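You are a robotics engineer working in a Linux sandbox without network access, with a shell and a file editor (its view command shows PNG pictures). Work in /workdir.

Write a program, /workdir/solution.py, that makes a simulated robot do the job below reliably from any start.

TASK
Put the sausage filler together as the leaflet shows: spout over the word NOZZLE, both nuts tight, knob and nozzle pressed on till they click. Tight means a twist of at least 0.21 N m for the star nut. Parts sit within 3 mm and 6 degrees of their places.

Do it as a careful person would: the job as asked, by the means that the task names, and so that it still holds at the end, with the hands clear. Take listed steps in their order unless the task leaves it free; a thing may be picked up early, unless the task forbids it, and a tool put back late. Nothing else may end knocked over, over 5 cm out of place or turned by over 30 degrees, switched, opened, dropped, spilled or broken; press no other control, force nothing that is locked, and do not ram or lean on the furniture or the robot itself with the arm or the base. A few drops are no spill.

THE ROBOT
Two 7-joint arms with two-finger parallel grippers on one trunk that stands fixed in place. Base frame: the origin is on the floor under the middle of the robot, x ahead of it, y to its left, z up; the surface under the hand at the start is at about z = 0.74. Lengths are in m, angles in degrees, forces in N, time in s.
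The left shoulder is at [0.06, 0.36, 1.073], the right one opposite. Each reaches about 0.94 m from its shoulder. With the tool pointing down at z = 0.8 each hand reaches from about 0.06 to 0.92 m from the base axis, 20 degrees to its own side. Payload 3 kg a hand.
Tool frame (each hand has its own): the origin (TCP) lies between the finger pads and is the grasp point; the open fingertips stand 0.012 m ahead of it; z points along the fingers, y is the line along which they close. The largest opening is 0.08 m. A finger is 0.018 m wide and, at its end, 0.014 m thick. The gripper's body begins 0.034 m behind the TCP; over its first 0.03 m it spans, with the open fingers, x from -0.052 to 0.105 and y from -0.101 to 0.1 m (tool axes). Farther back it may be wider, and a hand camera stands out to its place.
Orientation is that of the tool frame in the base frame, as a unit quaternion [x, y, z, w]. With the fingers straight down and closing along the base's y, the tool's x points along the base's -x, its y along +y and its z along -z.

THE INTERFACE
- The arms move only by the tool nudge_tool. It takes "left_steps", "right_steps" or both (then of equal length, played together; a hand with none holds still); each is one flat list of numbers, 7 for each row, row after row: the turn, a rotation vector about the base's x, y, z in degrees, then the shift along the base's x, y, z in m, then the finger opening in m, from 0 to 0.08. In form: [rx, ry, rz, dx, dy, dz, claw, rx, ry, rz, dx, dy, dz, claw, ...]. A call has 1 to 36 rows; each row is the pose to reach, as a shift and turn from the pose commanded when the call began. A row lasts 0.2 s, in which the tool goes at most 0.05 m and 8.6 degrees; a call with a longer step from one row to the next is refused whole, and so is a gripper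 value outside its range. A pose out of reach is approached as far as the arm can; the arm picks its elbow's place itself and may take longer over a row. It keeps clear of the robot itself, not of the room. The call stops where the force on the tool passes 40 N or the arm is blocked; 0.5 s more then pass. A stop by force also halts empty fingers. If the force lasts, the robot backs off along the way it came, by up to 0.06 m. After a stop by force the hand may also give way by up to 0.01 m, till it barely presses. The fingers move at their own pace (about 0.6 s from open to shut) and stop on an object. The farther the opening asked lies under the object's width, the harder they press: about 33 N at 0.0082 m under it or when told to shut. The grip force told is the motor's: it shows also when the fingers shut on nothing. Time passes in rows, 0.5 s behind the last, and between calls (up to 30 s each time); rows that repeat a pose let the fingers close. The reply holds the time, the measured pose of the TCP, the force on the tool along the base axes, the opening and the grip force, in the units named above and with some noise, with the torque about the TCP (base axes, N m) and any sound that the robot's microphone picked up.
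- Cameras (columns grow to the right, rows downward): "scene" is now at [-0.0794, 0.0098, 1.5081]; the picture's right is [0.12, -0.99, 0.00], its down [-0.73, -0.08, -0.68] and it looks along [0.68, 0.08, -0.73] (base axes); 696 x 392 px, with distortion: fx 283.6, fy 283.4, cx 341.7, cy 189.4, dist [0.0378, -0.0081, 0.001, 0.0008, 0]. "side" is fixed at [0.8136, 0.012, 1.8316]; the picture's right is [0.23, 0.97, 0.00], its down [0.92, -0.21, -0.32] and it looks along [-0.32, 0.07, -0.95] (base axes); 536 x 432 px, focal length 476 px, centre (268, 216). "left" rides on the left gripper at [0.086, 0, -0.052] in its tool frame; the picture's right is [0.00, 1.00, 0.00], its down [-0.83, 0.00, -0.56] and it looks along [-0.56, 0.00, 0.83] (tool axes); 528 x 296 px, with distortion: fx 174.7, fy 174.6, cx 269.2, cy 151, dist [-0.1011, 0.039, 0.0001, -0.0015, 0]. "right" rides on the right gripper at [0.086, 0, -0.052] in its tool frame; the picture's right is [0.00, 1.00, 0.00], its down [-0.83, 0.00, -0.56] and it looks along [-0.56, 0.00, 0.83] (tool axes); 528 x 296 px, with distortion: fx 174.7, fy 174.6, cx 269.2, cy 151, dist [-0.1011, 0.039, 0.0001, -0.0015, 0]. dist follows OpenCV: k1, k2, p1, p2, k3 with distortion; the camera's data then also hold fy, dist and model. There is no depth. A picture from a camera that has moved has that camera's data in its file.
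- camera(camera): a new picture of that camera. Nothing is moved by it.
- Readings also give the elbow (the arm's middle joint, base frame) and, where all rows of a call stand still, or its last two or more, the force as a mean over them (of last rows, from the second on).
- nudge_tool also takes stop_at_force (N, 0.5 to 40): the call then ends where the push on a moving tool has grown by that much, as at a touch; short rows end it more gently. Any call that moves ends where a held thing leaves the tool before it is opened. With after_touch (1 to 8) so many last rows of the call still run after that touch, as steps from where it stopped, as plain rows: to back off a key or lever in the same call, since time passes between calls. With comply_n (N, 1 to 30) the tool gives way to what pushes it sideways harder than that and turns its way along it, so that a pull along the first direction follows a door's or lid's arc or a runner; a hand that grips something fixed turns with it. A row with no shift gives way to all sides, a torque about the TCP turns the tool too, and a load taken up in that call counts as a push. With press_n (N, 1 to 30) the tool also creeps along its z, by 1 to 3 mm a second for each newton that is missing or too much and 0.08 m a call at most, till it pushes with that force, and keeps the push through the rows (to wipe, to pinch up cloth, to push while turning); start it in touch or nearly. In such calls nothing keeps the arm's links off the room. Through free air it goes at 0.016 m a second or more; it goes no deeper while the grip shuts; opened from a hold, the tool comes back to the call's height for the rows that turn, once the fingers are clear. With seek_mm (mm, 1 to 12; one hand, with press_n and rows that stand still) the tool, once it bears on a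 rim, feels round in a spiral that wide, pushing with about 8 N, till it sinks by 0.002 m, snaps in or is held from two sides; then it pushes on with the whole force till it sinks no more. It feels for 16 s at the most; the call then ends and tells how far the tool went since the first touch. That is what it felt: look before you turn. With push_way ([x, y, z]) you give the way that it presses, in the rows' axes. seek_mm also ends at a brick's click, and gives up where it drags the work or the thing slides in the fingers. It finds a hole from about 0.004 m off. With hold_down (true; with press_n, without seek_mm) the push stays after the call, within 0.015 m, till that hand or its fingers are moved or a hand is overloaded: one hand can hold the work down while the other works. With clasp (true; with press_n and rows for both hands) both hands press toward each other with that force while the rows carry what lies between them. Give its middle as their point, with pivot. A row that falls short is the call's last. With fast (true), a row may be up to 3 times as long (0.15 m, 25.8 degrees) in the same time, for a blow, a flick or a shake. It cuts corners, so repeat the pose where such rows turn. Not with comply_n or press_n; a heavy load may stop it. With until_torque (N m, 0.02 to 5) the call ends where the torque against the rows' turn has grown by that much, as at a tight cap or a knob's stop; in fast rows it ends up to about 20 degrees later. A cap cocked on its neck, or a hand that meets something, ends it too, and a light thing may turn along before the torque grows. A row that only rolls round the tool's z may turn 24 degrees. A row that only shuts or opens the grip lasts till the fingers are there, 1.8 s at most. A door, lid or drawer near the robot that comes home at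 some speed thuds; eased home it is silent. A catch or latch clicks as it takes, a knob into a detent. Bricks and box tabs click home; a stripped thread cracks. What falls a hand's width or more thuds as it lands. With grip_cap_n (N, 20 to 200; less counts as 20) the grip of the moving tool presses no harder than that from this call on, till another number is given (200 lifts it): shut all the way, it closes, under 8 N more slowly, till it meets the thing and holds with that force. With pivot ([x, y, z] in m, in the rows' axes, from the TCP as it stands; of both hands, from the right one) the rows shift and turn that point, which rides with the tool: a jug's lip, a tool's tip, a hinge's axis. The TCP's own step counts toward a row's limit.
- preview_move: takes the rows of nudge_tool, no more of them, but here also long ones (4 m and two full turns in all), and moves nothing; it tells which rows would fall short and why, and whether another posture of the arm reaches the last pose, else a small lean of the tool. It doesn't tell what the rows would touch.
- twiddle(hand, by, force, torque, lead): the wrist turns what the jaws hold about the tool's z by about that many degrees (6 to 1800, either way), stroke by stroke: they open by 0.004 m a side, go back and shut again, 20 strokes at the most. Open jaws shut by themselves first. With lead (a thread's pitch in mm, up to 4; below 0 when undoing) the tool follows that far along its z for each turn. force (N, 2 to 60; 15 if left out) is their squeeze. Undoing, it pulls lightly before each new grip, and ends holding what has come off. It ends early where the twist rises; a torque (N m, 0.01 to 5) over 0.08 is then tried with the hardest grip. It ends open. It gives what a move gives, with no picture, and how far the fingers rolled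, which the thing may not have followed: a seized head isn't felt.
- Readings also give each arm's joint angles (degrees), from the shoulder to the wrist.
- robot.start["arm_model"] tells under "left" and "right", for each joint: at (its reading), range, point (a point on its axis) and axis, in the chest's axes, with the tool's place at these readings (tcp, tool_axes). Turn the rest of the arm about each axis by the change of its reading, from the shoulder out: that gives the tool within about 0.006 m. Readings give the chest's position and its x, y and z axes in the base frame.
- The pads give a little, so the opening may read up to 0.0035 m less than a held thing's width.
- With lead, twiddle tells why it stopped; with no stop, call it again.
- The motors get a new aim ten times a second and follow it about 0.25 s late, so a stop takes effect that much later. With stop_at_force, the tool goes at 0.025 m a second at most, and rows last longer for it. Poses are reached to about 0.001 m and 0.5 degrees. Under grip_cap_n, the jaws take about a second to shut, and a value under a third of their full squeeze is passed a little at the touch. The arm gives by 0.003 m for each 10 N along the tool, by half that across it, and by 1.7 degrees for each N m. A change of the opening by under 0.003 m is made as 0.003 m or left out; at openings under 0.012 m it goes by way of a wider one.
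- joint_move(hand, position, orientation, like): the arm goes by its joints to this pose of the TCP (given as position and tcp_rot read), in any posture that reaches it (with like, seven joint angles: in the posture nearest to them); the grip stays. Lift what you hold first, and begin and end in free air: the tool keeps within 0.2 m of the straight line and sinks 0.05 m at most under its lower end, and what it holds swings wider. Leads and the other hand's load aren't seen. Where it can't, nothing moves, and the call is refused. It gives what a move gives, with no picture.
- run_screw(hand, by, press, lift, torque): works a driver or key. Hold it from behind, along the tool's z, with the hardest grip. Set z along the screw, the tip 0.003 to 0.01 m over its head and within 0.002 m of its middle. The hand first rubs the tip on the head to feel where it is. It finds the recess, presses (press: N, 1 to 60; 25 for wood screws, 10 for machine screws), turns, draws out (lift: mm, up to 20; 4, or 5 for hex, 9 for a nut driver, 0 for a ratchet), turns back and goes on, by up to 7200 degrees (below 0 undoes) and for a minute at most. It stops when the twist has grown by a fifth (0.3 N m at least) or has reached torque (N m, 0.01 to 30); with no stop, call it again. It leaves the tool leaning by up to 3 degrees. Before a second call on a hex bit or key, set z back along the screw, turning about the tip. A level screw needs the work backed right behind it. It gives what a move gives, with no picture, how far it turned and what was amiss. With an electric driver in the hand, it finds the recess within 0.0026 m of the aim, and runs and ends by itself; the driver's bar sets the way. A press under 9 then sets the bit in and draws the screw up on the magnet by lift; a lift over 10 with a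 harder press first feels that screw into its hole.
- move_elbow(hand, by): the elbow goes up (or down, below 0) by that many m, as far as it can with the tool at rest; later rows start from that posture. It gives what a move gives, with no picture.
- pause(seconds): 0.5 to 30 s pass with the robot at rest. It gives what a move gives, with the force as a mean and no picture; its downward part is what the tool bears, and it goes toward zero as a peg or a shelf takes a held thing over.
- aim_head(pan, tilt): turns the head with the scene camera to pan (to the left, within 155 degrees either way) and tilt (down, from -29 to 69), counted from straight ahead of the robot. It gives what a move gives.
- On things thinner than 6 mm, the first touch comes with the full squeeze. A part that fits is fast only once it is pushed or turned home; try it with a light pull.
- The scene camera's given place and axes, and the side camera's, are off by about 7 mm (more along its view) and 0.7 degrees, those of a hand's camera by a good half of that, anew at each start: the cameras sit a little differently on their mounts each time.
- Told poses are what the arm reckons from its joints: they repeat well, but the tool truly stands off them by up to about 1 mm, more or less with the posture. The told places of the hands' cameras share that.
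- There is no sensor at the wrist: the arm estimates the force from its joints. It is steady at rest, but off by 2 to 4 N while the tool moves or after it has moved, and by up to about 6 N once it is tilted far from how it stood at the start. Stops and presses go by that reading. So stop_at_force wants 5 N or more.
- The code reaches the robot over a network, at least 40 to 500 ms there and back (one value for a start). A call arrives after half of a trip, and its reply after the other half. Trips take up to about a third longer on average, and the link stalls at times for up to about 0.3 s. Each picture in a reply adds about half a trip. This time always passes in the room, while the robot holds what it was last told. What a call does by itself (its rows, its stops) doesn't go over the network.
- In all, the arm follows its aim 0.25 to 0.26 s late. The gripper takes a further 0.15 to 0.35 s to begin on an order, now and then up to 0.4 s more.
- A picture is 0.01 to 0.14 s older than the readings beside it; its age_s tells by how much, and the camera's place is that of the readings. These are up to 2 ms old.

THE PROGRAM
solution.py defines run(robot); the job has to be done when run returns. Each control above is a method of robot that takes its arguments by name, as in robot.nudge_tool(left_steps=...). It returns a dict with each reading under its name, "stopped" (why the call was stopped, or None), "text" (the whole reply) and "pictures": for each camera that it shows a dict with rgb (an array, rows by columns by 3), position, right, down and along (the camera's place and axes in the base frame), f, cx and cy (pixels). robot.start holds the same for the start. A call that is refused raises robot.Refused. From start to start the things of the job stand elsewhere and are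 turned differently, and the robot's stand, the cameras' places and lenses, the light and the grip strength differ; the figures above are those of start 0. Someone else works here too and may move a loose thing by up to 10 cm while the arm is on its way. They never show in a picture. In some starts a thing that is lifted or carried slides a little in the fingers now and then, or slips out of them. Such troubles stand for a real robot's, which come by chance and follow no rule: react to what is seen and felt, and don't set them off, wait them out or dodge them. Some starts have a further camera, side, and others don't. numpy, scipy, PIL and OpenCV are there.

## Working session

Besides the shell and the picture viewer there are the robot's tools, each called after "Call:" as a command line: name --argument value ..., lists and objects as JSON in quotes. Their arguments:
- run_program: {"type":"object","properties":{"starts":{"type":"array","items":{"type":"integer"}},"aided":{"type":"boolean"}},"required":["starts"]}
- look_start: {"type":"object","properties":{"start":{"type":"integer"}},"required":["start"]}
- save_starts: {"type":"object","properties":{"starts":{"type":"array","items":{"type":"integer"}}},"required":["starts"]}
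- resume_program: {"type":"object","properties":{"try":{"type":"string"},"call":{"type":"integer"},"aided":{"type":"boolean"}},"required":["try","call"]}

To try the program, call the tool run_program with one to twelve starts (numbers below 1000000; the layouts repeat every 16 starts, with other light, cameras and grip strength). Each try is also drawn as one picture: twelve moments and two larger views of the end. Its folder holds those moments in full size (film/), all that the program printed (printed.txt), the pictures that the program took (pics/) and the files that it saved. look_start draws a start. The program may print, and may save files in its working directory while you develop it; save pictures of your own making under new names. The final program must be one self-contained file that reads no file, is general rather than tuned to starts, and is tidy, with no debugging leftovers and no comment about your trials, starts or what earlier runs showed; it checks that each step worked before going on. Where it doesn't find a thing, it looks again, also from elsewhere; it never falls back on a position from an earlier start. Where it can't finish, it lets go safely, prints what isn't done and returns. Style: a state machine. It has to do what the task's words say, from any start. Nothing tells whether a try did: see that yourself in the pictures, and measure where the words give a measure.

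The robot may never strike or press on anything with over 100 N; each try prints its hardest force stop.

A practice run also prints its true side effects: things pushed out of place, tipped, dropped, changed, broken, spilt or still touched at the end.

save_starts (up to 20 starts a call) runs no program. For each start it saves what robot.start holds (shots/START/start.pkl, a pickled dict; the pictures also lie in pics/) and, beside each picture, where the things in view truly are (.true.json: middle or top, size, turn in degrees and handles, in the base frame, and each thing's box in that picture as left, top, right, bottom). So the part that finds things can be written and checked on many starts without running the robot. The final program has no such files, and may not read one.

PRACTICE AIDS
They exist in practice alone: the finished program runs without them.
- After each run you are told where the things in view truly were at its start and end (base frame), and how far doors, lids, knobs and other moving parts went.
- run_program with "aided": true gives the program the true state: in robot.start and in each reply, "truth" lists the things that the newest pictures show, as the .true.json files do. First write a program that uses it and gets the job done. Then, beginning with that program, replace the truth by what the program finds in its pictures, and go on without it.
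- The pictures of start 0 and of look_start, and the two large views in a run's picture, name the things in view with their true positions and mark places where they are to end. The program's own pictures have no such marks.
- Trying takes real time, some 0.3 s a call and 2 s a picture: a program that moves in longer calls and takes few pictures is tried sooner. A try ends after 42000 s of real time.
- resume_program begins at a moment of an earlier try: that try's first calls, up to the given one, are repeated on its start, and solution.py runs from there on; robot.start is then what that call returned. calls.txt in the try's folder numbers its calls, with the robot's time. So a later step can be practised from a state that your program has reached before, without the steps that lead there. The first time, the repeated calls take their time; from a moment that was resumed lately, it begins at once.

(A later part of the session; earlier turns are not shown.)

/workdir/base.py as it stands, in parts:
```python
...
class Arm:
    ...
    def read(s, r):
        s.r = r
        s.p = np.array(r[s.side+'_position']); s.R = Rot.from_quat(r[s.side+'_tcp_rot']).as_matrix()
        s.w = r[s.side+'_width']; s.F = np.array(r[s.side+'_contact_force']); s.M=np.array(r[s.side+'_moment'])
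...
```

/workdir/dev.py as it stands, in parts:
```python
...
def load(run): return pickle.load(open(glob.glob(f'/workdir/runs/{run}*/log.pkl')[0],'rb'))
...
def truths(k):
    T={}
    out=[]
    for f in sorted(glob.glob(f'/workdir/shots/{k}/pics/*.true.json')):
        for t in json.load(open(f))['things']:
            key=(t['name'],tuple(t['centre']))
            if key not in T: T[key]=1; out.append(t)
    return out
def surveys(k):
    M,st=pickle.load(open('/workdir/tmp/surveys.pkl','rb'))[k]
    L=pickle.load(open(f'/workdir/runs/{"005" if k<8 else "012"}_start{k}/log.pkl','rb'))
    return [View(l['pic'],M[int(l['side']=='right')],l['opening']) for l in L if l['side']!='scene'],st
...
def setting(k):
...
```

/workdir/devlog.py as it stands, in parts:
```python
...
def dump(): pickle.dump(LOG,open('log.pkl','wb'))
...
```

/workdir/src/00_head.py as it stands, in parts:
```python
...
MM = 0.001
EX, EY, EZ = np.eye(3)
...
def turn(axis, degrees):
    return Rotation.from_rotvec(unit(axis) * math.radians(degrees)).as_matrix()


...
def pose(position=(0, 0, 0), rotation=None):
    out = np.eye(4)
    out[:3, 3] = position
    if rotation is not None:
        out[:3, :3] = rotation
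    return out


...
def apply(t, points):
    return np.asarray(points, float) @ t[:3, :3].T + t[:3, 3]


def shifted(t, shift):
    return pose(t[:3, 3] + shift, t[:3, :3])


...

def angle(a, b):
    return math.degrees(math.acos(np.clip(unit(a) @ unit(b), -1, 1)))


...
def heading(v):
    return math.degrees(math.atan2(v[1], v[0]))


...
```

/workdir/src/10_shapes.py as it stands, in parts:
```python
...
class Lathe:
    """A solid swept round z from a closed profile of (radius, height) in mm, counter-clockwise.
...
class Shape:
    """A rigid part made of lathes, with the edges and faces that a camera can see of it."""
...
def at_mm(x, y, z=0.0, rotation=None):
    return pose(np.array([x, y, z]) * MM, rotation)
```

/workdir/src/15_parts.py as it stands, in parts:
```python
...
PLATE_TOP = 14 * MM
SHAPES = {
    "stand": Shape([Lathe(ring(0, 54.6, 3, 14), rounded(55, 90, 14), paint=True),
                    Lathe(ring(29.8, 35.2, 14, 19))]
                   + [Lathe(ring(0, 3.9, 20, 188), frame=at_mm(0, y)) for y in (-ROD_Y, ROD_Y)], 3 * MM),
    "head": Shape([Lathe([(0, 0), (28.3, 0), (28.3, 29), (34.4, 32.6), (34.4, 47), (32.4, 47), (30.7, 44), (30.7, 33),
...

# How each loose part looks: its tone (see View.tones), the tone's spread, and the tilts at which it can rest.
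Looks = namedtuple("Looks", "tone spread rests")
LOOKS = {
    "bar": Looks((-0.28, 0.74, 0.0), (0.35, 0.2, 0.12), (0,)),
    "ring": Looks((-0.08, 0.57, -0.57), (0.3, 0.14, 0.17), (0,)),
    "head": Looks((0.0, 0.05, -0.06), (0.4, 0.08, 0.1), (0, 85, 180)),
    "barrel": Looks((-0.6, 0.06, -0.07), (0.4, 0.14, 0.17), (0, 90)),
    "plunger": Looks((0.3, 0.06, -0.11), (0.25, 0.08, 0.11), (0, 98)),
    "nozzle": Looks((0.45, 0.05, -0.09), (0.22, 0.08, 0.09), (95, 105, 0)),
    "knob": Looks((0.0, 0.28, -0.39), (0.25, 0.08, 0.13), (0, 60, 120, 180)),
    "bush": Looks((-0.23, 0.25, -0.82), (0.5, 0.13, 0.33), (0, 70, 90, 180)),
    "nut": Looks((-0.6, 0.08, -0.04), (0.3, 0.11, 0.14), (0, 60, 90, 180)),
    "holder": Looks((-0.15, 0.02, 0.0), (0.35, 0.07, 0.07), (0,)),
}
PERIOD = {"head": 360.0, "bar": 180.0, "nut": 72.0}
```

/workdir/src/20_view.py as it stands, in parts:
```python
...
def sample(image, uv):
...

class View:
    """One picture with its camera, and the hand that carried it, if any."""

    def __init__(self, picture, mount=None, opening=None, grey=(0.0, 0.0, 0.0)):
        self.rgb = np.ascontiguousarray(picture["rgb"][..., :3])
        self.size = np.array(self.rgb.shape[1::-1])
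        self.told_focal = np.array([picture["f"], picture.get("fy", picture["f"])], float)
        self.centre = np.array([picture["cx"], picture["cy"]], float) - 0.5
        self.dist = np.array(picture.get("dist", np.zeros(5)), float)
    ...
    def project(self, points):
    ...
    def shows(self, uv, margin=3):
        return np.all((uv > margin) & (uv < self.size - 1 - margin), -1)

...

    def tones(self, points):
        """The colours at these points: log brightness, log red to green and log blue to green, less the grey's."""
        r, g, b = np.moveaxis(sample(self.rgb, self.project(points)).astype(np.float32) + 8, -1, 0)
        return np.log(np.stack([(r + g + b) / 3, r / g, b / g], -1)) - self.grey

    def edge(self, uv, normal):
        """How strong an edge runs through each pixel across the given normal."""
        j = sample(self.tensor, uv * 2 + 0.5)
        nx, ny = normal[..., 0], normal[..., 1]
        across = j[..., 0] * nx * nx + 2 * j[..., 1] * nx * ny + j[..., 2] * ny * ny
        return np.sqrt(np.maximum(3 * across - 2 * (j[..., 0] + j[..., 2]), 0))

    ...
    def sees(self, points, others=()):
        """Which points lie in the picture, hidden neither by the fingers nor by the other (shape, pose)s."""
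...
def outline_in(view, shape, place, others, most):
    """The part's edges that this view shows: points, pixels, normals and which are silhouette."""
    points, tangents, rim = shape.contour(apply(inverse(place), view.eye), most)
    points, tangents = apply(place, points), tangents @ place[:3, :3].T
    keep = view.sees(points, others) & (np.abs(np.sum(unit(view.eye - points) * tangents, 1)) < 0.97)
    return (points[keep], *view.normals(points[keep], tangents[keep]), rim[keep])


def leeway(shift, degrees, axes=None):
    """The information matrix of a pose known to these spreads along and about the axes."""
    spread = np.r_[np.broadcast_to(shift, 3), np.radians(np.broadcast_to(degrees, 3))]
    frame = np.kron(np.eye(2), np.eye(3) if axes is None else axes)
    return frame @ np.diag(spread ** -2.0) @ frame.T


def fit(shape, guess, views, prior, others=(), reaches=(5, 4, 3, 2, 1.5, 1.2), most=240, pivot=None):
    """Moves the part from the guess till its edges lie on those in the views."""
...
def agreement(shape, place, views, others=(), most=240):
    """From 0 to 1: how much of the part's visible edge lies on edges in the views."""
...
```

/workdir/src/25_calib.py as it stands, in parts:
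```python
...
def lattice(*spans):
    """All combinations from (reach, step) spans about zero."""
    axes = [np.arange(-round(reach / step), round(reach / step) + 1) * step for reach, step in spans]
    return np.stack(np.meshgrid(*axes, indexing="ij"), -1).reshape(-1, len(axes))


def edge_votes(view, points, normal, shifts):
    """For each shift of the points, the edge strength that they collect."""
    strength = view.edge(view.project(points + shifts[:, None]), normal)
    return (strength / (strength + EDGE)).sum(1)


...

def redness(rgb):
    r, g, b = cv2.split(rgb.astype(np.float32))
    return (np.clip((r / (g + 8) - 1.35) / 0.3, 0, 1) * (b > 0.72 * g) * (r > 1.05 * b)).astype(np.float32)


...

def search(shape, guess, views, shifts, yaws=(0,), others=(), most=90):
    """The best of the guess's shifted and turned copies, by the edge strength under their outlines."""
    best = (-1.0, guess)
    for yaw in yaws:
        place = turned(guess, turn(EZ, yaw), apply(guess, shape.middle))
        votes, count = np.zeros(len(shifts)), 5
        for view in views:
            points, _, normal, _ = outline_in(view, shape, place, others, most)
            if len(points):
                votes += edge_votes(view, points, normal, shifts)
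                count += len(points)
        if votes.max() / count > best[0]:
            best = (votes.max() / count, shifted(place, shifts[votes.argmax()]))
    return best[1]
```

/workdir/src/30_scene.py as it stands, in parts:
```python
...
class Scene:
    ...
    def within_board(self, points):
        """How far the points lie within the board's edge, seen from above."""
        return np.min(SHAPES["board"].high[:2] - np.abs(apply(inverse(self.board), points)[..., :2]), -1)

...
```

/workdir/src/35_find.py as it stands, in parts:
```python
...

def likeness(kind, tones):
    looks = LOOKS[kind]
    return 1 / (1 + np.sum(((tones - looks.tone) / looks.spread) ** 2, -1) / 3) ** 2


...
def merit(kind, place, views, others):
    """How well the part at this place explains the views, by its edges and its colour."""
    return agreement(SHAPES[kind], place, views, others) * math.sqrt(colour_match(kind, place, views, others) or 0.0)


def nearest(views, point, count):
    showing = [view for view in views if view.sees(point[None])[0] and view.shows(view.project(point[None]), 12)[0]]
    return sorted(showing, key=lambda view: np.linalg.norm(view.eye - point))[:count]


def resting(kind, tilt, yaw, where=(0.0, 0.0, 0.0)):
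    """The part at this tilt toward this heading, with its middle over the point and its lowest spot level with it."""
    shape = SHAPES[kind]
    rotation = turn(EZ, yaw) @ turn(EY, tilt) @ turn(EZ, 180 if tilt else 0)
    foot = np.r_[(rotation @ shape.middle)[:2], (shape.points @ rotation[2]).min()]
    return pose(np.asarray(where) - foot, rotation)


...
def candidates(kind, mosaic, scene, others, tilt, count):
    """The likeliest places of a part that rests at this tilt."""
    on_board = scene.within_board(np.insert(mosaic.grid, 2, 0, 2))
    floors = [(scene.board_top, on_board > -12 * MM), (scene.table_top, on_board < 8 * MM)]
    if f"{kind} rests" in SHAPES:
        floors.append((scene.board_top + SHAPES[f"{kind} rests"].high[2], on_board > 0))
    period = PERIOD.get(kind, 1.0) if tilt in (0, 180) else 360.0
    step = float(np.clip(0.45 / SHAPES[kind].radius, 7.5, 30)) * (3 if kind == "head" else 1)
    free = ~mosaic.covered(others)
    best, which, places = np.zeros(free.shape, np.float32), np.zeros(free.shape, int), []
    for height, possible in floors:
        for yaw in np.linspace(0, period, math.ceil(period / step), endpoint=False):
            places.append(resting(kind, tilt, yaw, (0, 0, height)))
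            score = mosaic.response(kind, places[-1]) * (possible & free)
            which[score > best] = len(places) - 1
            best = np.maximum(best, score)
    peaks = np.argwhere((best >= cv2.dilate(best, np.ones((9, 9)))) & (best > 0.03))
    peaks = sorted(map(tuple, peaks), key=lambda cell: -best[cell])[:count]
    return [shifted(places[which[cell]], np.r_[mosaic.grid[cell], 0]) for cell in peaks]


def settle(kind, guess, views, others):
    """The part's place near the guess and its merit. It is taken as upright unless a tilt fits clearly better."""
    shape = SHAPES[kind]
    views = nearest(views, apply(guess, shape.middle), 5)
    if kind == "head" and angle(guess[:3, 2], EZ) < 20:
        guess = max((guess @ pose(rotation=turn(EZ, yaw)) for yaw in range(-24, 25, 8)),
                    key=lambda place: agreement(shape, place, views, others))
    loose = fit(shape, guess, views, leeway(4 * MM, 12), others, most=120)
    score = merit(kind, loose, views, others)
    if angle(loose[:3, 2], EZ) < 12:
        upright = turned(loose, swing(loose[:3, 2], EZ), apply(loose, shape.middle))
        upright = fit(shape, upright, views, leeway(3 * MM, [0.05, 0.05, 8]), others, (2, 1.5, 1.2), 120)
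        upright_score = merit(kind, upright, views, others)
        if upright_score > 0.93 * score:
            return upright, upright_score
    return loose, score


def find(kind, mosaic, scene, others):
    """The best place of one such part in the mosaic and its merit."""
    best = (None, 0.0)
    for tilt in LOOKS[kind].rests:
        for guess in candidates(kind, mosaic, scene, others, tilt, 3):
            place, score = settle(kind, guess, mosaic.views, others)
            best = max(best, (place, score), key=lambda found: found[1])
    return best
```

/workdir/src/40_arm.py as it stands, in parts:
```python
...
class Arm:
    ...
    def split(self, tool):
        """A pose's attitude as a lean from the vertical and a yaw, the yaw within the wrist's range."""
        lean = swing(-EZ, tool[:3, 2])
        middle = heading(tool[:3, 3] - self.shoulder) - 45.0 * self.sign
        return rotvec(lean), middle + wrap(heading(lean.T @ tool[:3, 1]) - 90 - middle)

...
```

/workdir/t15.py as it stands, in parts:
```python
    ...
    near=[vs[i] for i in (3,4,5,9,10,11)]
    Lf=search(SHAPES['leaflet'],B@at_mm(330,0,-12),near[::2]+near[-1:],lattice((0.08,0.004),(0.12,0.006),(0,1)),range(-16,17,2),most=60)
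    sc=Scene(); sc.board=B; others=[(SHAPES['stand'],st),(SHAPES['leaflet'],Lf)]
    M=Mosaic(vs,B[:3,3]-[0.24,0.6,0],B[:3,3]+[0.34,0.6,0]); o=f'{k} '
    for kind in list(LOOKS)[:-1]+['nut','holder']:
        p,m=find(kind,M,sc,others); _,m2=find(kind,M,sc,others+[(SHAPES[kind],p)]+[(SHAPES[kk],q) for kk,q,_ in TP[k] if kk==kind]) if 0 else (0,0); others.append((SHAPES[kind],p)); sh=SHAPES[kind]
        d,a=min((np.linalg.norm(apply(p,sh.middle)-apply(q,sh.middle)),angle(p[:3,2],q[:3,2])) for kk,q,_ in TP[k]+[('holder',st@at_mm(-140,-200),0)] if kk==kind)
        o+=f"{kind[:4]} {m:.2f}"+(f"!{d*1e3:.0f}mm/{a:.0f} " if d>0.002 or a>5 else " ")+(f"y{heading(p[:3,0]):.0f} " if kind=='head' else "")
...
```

View /workdir/tmp/a.png

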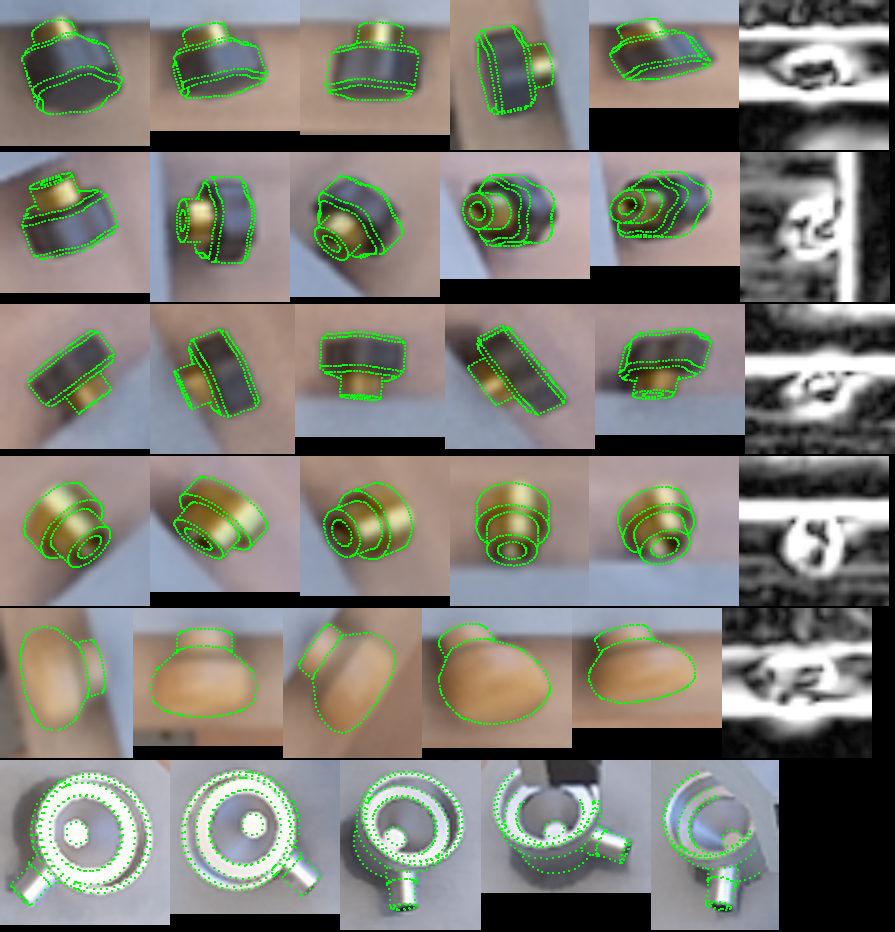

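```bash
cd /workdir && python3 - <<'EOF'
s=open('src/25_calib.py').read()
i=s.index('def search(')
s=s[:i]+'''def search(shape, guesses, views, shifts, others=(), most=90):
    """Each guess at its best shift, ranked by the edge strength under its outline."""
    ranked = []
    for place in guesses:
        votes, count = np.zeros(len(shifts)), 5
        for view in views:
            points, _, normal, _ = outline_in(view, shape, place, others, most)
            if len(points):
                votes += edge_votes(view, points, normal, shifts)
                count += len(points)
        ranked.append((votes.max() / count, shifted(place, shifts[votes.argmax()])))
    return [place for _, place in sorted(ranked, key=lambda found: -found[0])]


'''
open('src/25_calib.py','w').write(s)
s=open('src/00_head.py').read()
s=s.replace('''def angle(a, b):''','''def spun(t, degrees):
    """The pose turned about its own z."""
    return t @ pose(rotation=turn(EZ, degrees))


def angle(a, b):''')
open('src/00_head.py','w').write(s)
s=open('src/15_parts.py').read()
s=s.replace('''SHAPES = {''','''SPOUT = Lathe([(6, 27), (10, 27), (10, 38), (8.5, 38), (8.5, 55.5), (6, 55.5)], frame=at_mm(0, 0, 18.5, turn(EY, -90)))
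SHAPES = {''')
s=s.replace('''paint=True),
                   Lathe([(6, 27), (10, 27), (10, 38), (8.5, 38), (8.5, 55.5), (6, 55.5)],
                         frame=at_mm(0, 0, 19, turn(EY, -90)))], 2 * MM),''','''paint=True), SPOUT], 2 * MM),
    "spout": Shape([SPOUT]),''')
s=s.replace('''(0.25, 0.08, 0.13), (0, 60, 120, 180))''','''(0.3, 0.1, 0.14), (0, 60, 130, 180))''').replace('''(0.3, 0.11, 0.14), (0, 60, 90, 180))''','''(0.35, 0.15, 0.16), (0, 60, 90, 180))''').replace('(0, 70, 90, 180)','(0, 65, 90, 180)')
a=s.index('    "holder": Looks'); b=s.index('\n',a)+1; line=s[a:b]; s=s[:a]+s[b:]; s=s.replace('    "knob": Looks',line+'    "knob": Looks')
open('src/15_parts.py','w').write(s)
s=open('src/35_find.py').read()
s=s.replace('''    step = float(np.clip(0.45 / SHAPES[kind].radius, 7.5, 30)) * (3 if kind == "head" else 1)
''','''    step = float(np.clip(0.45 / SHAPES[kind].radius, 7.5, 30))
''').replace('''    period = PERIOD.get(kind, 1.0) if tilt in (0, 180) else 360.0
''','''    period = PERIOD.get(kind, 1.0) % 360 + 1e-3 if tilt in (0, 180) else 360.0
''').replace('math.ceil(period / step)','max(round(period / step), 1)')
s=s.replace('''    if kind == "head" and angle(guess[:3, 2], EZ) < 20:
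        guess = max((guess @ pose(rotation=turn(EZ, yaw)) for yaw in range(-24, 25, 8)),
                    key=lambda place: agreement(shape, place, views, others))
''','''    if kind == "head":
        guess = fit(shape, guess, views, leeway(4 * MM, 4), others, (4, 3, 2), 120)
        guess = max((spun(guess, yaw) for yaw in range(0, 360, 6)),
                    key=lambda place: agreement(SHAPES["spout"], place, views, [*others, (shape, place)], 80))
''')
i=s.index('def find(')
s=s[:i]+'''def toppled(kind, near, views, scene, others):
    """The likeliest places of a small part that lies toppled at about this point."""
    within = scene.within_board(near)
    floors = [scene.board_top] * bool(within > -12 * MM) + [scene.table_top] * bool(within < 12 * MM)
    guesses = [resting(kind, tilt, yaw, (*near[:2], floor)) for floor in floors for tilt in LOOKS[kind].rests[1:]
               for yaw in range(0, 72 if tilt == 180 else 360, 20)]
    return search(SHAPES[kind], guesses, nearest(views, near, 4), lattice((10 * MM, 2 * MM), (10 * MM, 2 * MM), (0, 1)),
                  others, 60)[:5]


def find(kind, mosaic, scene, others):
    """The best place of one such part in the mosaic and its merit."""
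    first, *rests = LOOKS[kind].rests

    def settled(guesses):
        return sorted((settle(kind, guess, mosaic.views, others) for guess in guesses), key=lambda found: -found[1])

    found = settled(candidates(kind, mosaic, scene, others, first, 4))
    if rests and not (found and found[0][1] > SURE):
        if SHAPES[kind].radius < 0.04:
            for place, _ in found[:3]:
                found += settled(toppled(kind, apply(place, SHAPES[kind].middle), mosaic.views, scene, others))
        else:
            for tilt in rests:
                found += settled(candidates(kind, mosaic, scene, others, tilt, 3))
    return max(found, key=lambda found: found[1], default=(None, 0.0))


'''
s=s.replace('def likeness(','SURE = 0.32\n\n\ndef likeness(')
open('src/35_find.py','w').write(s)
s=open('t15.py').read()
s=s.replace("Lf=search(SHAPES['leaflet'],B@at_mm(330,0,-12),near[::2]+near[-1:],lattice((0.08,0.004),(0.12,0.006),(0,1)),range(-16,17,2),most=60)","Lf=search(SHAPES['leaflet'],[spun(B@at_mm(330,0,-12),y) for y in range(-16,17,2)],near[::2]+near[-1:],lattice((0.08,0.004),(0.12,0.006),(0,1)),most=60)[0]")
s=s.replace("list(LOOKS)[:-1]+['nut','holder']","list(LOOKS)+['nut']").replace("at_mm(-140,-200)","at_mm(-150,-200)").replace("d>0.002","d>0.003")
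open('t15.py','w').write(s)
EOF
export OMP_NUM_THREADS=1 OPENBLAS_NUM_THREADS=1; python3 t15.py 0 2 5 6 7 8 10 11 > tmp/o1 2>&1 & python3 t15.py 1 3 4 9 12 13 14 15 > tmp/o2 2>&1; wait; cat tmp/o1 tmp/o2
```

```text
0 bar 0.33 ring 0.56 head 0.34 y-1 barr 0.35 plun 0.44 nozz 0.54 hold 0.25 knob 0.36 bush 0.46 nut 0.57 nut 0.55  10s
2 bar 0.31 ring 0.59 head 0.29 y-2 barr 0.33 plun 0.51 nozz 0.50 hold 0.27 knob 0.45 bush 0.29 nut 0.55 nut 0.53  16s
5 bar 0.35 ring 0.57 head 0.32 y-1 barr 0.39 plun 0.50 nozz 0.57 hold 0.33 knob 0.47 bush 0.42 nut 0.55 nut 0.32  12s
6 bar 0.31 ring 0.57 head 0.23 y-1 barr 0.26!0mm/180 plun 0.48 nozz 0.57 hold 0.37!4mm/13 knob 0.45 bush 0.53 nut 0.47 nut 0.32  19s
7 bar 0.31 ring 0.47 head 0.25 y-2 barr 0.28 plun 0.40 nozz 0.47 hold 0.27 knob 0.25 bush 0.36 nut 0.47 nut 0.47  18s
8 bar 0.30 ring 0.52 head 0.25 y-1 barr 0.26 plun 0.44 nozz 0.50 hold 0.24 knob 0.36 bush 0.38 nut 0.53 nut 0.42  17s
10 bar 0.31 ring 0.59 head 0.31 y-2 barr 0.34 plun 0.49 nozz 0.52 hold 0.24 knob 0.48 bush 0.42 nut 0.55 nut 0.38  17s
11 bar 0.32 ring 0.57 head 0.33 y-2 barr 0.36 plun 0.49 nozz 0.42 hold 0.28!1mm/7 knob 0.34 bush 0.41 nut 0.54 nut 0.47  10s
1 bar 0.31 ring 0.58 head 0.32 y-2 barr 0.34 plun 0.49 nozz 0.46 hold 0.26 knob 0.44 bush 0.38 nut 0.52 nut 0.52  11s
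3 bar 0.34 ring 0.56 head 0.32 y-1 barr 0.35 plun 0.34 nozz 0.54 hold 0.30 knob 0.51 bush 0.52 nut 0.59 nut 0.57  14s
4 bar 0.32 ring 0.55 head 0.33 y-2 barr 0.37 plun 0.41 nozz 0.41 hold 0.29 knob 0.43 bush 0.37 nut 0.51 nut 0.48  10s
9 bar 0.31 ring 0.61 head 0.32 y-1 barr 0.30 plun 0.44 nozz 0.57 hold 0.29 knob 0.47 bush 0.48 nut 0.52 nut 0.45  12s
12 bar 0.30 ring 0.59 head 0.31 y-2 barr 0.36 plun 0.43 nozz 0.46 hold 0.26 knob 0.47 bush 0.48 nut 0.51 nut 0.45  15s
13 bar 0.30 ring 0.58 head 0.35 y-2 barr 0.38 plun 0.40 nozz 0.48 hold 0.24 knob 0.48 bush 0.44 nut 0.51 nut 0.49  12s
14 bar 0.34 ring 0.56 head 0.29 y-1 barr 0.30 plun 0.53 nozz 0.52 hold 0.35 knob 0.50 bush 0.39 nut 0.55 nut 0.55  17s
15 bar 0.31 ring 0.58 head 0.30 y-2 barr 0.37 plun 0.41 nozz 0.36 hold 0.33 knob 0.50 bush 0.44 nut 0.56 nut 0.46!2mm/11  15s
```

```bash
cd /workdir
python3 - <<'EOF'
s=open('src/25_calib.py').read()
a=s.index('def redness('); b=s.index('def search(')
s=s[:a]+'''def rough_rectangle(layers, views, height, half, cell):
    """Where the rectangle of these half sizes lies that the layers (one for each view) mark, and how well (0 to 1)."""
    x, y = np.meshgrid(np.arange(0.1, 1.1, cell), np.arange(-0.8, 0.8, cell), indexing="ij")
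    points = np.dstack([x, y, np.full_like(x, height)])
    marked = np.sort([sample(np.float32(layer), view.project(points)) for layer, view in zip(layers, views)], 0)[-2:].mean(0)
    around = lattice(*[(math.hypot(*half) + 0.03, cell)] * 2, (0, 1))
    best = (-1.0, None)
    for yaw in np.arange(-90, 90, 0.45 / max(half)):
        beyond = np.max(np.abs(around @ turn(EZ, yaw))[:, :2] - half, 1).reshape(math.isqrt(len(around)), -1)
        inner, outer = beyond < 0, (beyond >= 0) & (beyond < 0.02)
        score = cv2.filter2D(marked, -1, np.float32(inner / inner.sum() - outer / outer.sum()))
        cell_at = np.unravel_index(score.argmax(), score.shape)
        if score[cell_at] > best[0]:
            best = (float(score[cell_at]), pose(points[cell_at], turn(EZ, yaw)))
    return best


def rough_stand(views, floor):
    """Where the stand's red plate lies on a floor of about this height, and how well it shows."""
    layers = [np.clip((r / (g + 8) - 1.35) / 0.3, 0, 1) * (b > 0.72 * g) * (r > 1.05 * b)
              for r, g, b in (cv2.split(np.float32(view.rgb)) for view in views)]
    score, plate = rough_rectangle(layers, views, floor + PLATE_TOP, SHAPES["stand"].high[:2], 3 * MM)
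    return score, shifted(plate, -EZ * PLATE_TOP)


def find_board(views, stand):
    """The board is what has the grey of the stand's surroundings."""
    layers = [np.linalg.norm((tones_of(view.rgb) - view.grey)[..., 1:], axis=2) < 0.13 for view in views]
    shape, height = SHAPES["board"], stand[2, 3]
    board = rough_rectangle(layers, views, height, shape.high[:2], 8 * MM)[1]
    board = search(shape, [spun(board, yaw) for yaw in (-1, 0, 1)], views, lattice((0.03, 0.003), (0.03, 0.003), (0, 1)))[0]
    return fit(shape, board, views, leeway([0.01, 0.01, 1e-5], [0.01, 0.01, 2]))


def find_leaflet(views, board):
    """The leaflet stands on the table somewhere behind the board."""
    shape = SHAPES["leaflet"]
    behind = board @ pose([SHAPES["board"].high[0] + shape.high[0] + 0.07, 0, SHAPES["board"].low[2]])
    guesses = [spun(behind, yaw) for yaw in range(-20, 21, 2)]
    leaflet = search(shape, guesses, views[::2], lattice((0.08, 0.004), (0.132, 0.006), (0, 1)), most=60)[0]
    return fit(shape, leaflet, views, leeway([0.01, 0.01, 0.001], [0.1, 0.1, 2]))


def facing_the_word(views, stand):
    """The stand's pose with its -x toward the white word NOZZLE on the plate."""
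    def whiteness(place):
        points = apply(place, lattice((4 * MM, MM), (20 * MM, MM), (0, 1)) + [-45 * MM, 0, PLATE_TOP])
        return -np.mean(np.vstack([view.tones(points[view.sees(points)]) for view in views])[:, 1])

    return max((stand, spun(stand, 180)), key=whiteness)


'''+s[b:]
open('src/25_calib.py','w').write(s)
s=open('src/20_view.py').read()
a=s.index('    def tones(self, points):'); b=s.index('    def edge(')
s=s[:a]+'''    def tones(self, points):
        """The tones at these points, less that of the board's grey."""
        return tones_of(sample(self.rgb, self.project(points))) - self.grey

'''+s[b:]
s=s.replace('''class View:''','''def tones_of(rgb):
    """Colours as log brightness, log red to green and log blue to green."""
    r, g, b = np.moveaxis(np.float32(rgb) + 8, -1, 0)
    return np.log(np.stack([(r + g + b) / 3, r / g, b / g], -1))


class View:''')
open('src/20_view.py','w').write(s)
s=open('src/15_parts.py').read()
s=s.replace('''LOOKS = {
''','''LOOKS = {
    "stand": Looks((-0.2, 0.85, -0.03), (0.4, 0.3, 0.15), (0,)),
''').replace("see View.tones","see tones_of")
open('src/15_parts.py','w').write(s)
EOF
cat > t17.py <<'EOF'
exec(open('/workdir/dev.py').read())
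out={}
for k in range(16):
    t0=time.time(); vs,st=surveys(k); T=truths(k); b=[t for t in T if 'chopping' in t['name']][0]; lf=[t for t in T if 'leaflet' in t['name']]
    pts=lattice((0.085,0.005),(0.12,0.005),(0,1)); pts=apply(st,pts[np.max(np.abs(pts[:,:2])-[0.055,0.09],1)>0.01])
    for g in (vs[:6],vs[6:]):
        grey=np.median(np.vstack([v.tones(pts[v.sees(pts)]) for v in g]),0)
        for v in g: v.grey=grey.astype(np.float32)
    B=find_board(vs,st); t1=time.time(); near=[vs[i] for i in (3,4,5,9,10,11)]; Lf=find_leaflet(near,B); w=facing_the_word(near,spun(st,180))
    pts=apply(B,lattice((0.14,0.02),(0.4,0.02),(0,1))); d=np.median(np.vstack([v.tones(pts[v.sees(pts)]) for v in vs]),0)
    P=apply(st,SHAPES['stand'].painted[:,:3]); P=P[SHAPES['stand'].painted[:,5]>0.9]
    print(k,np.round((B[:3,3]-[*b['centre'][:2],0.752])*1e3,1),f"{heading(B[:3,0]):.1f} leaf {agreement(SHAPES['leaflet'],Lf,near):.2f}",np.round((Lf[:3,3]-[*lf[0]['centre'][:2],0.74])*1e3) if lf else '',round(heading(w[:3,0]),1),d.round(2),np.median(np.vstack([v.tones(P[v.sees(P)]) for v in near]),0).round(2),f"{merit('stand',st,near,()):.2f} {t1-t0:.0f} {time.time()-t1:.0f}")
    out[k]=(B,Lf)
pickle.dump(out,open('tmp/boards.pkl','wb'))
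import pickle; S=pickle.load(open('shots/0/start.pkl','rb')); print({k:v for k,v in S['arm_model']['left'].items() if k in('range','at')})
EOF
python3 t17.py
```

```text
0 [ 0.8 -1.1 -0.6] -0.0 leaf 0.60 [ 2. -2.  2.] 0.0 [-0.07 -0.01  0.01] [-0.37  0.91 -0.1 ] 0.38 1 0
1 [ 0.4 -2.   0.8] -0.0 leaf 0.60 [1. 1. 2.] -0.1 [-0.07 -0.01  0.  ] [-0.32  0.9  -0.11] 0.35 1 0
2 [ 0.2 -1.2 -0.8] -0.1 leaf 0.55 [ 2. -2.  1.] -0.1 [-0.02 -0.01  0.  ] [-0.29  0.99 -0.12] 0.33 1 0
3 [ 1.4  1.4 -0.5] 0.0 leaf 0.56 [4. 1. 1.] 0.1 [-0.07 -0.    0.01] [-0.37  0.89 -0.08] 0.36 1 0
4 [ 0.8 -2.7  1.1] 0.1 leaf 0.58  0.1 [-0.07 -0.01  0.01] [-0.38  0.97 -0.11] 0.35 1 0
5 [-360.4   13.9   -0.2] 0.6 leaf 0.21 [-396.   83.    0.] 0.1 [-0.75  0.07 -0.07] [-0.36  0.89 -0.11] 0.36 1 0
6 [-0.3  1.2 -0.2] 0.0 leaf 0.52  -0.0 [-0.01  0.   -0.  ] [-0.3   0.96 -0.1 ] 0.33 1 0
7 [-1.5 -0.1 -1.3] 0.1 leaf 0.57 [ 1.  1. -1.] 0.2 [-0.04 -0.01 -0.  ] [-0.38  0.87 -0.12] 0.32 1 0
8 [ 0.  -0.9 -0.2] -0.1 leaf 0.55 [ 2. -1.  1.] -0.1 [-0.08 -0.01  0.  ] [-0.32  0.86 -0.13] 0.29 1 0
9 [ 0.2  0.3 -0.7] 0.1 leaf 0.60 [ 2. -0.  1.] 0.2 [-0.04 -0.02  0.01] [-0.34  0.85 -0.11] 0.34 1 0
10 [ 0.1 -0.5  0.1] 0.0 leaf 0.58 [1. 0. 1.] 0.1 [-0.07 -0.    0.  ] [-0.35  0.99 -0.12] 0.33 1 0
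11 [ 0.1 -0.6  0.2] 0.0 leaf 0.50 [2. 1. 2.] -0.0 [-0.07 -0.01  0.01] [-0.3   0.9  -0.11] 0.34 1 0
12 [-0.4  0.6 -0.7] 0.1 leaf 0.57 [1. 0. 1.] 0.1 [-0.05 -0.    0.01] [-0.33  1.01 -0.12] 0.33 1 0
13 [ 0.8 -0.1 -0.8] -0.0 leaf 0.56 [ 2. -1.  1.] -0.0 [-0.04 -0.01  0.01] [-0.34  0.87 -0.11] 0.35 1 0
14 [-0.5 -1.9 -0.1] 0.0 leaf 0.59  0.0 [-0.04 -0.   -0.  ] [-0.4   0.86 -0.13] 0.34 1 0
15 [-0.1 -0.6 -0. ] 0.0 leaf 0.60 [1. 1. 1.] 0.0 [ 0.05 -0.01 -0.  ] [-0.3   0.94 -0.14] 0.34 1 0
{'at': [18.21, -5.92, 4.76, 127.26, 0.6, 58.72, 22.63], 'range': [[-164.0, 164.0], [-99.0, 99.0], [-164.0, 164.0], [6.0, 174.0], [-164.0, 164.0], [-33.0, 179.0], [-209.0, 119.0]]}
```

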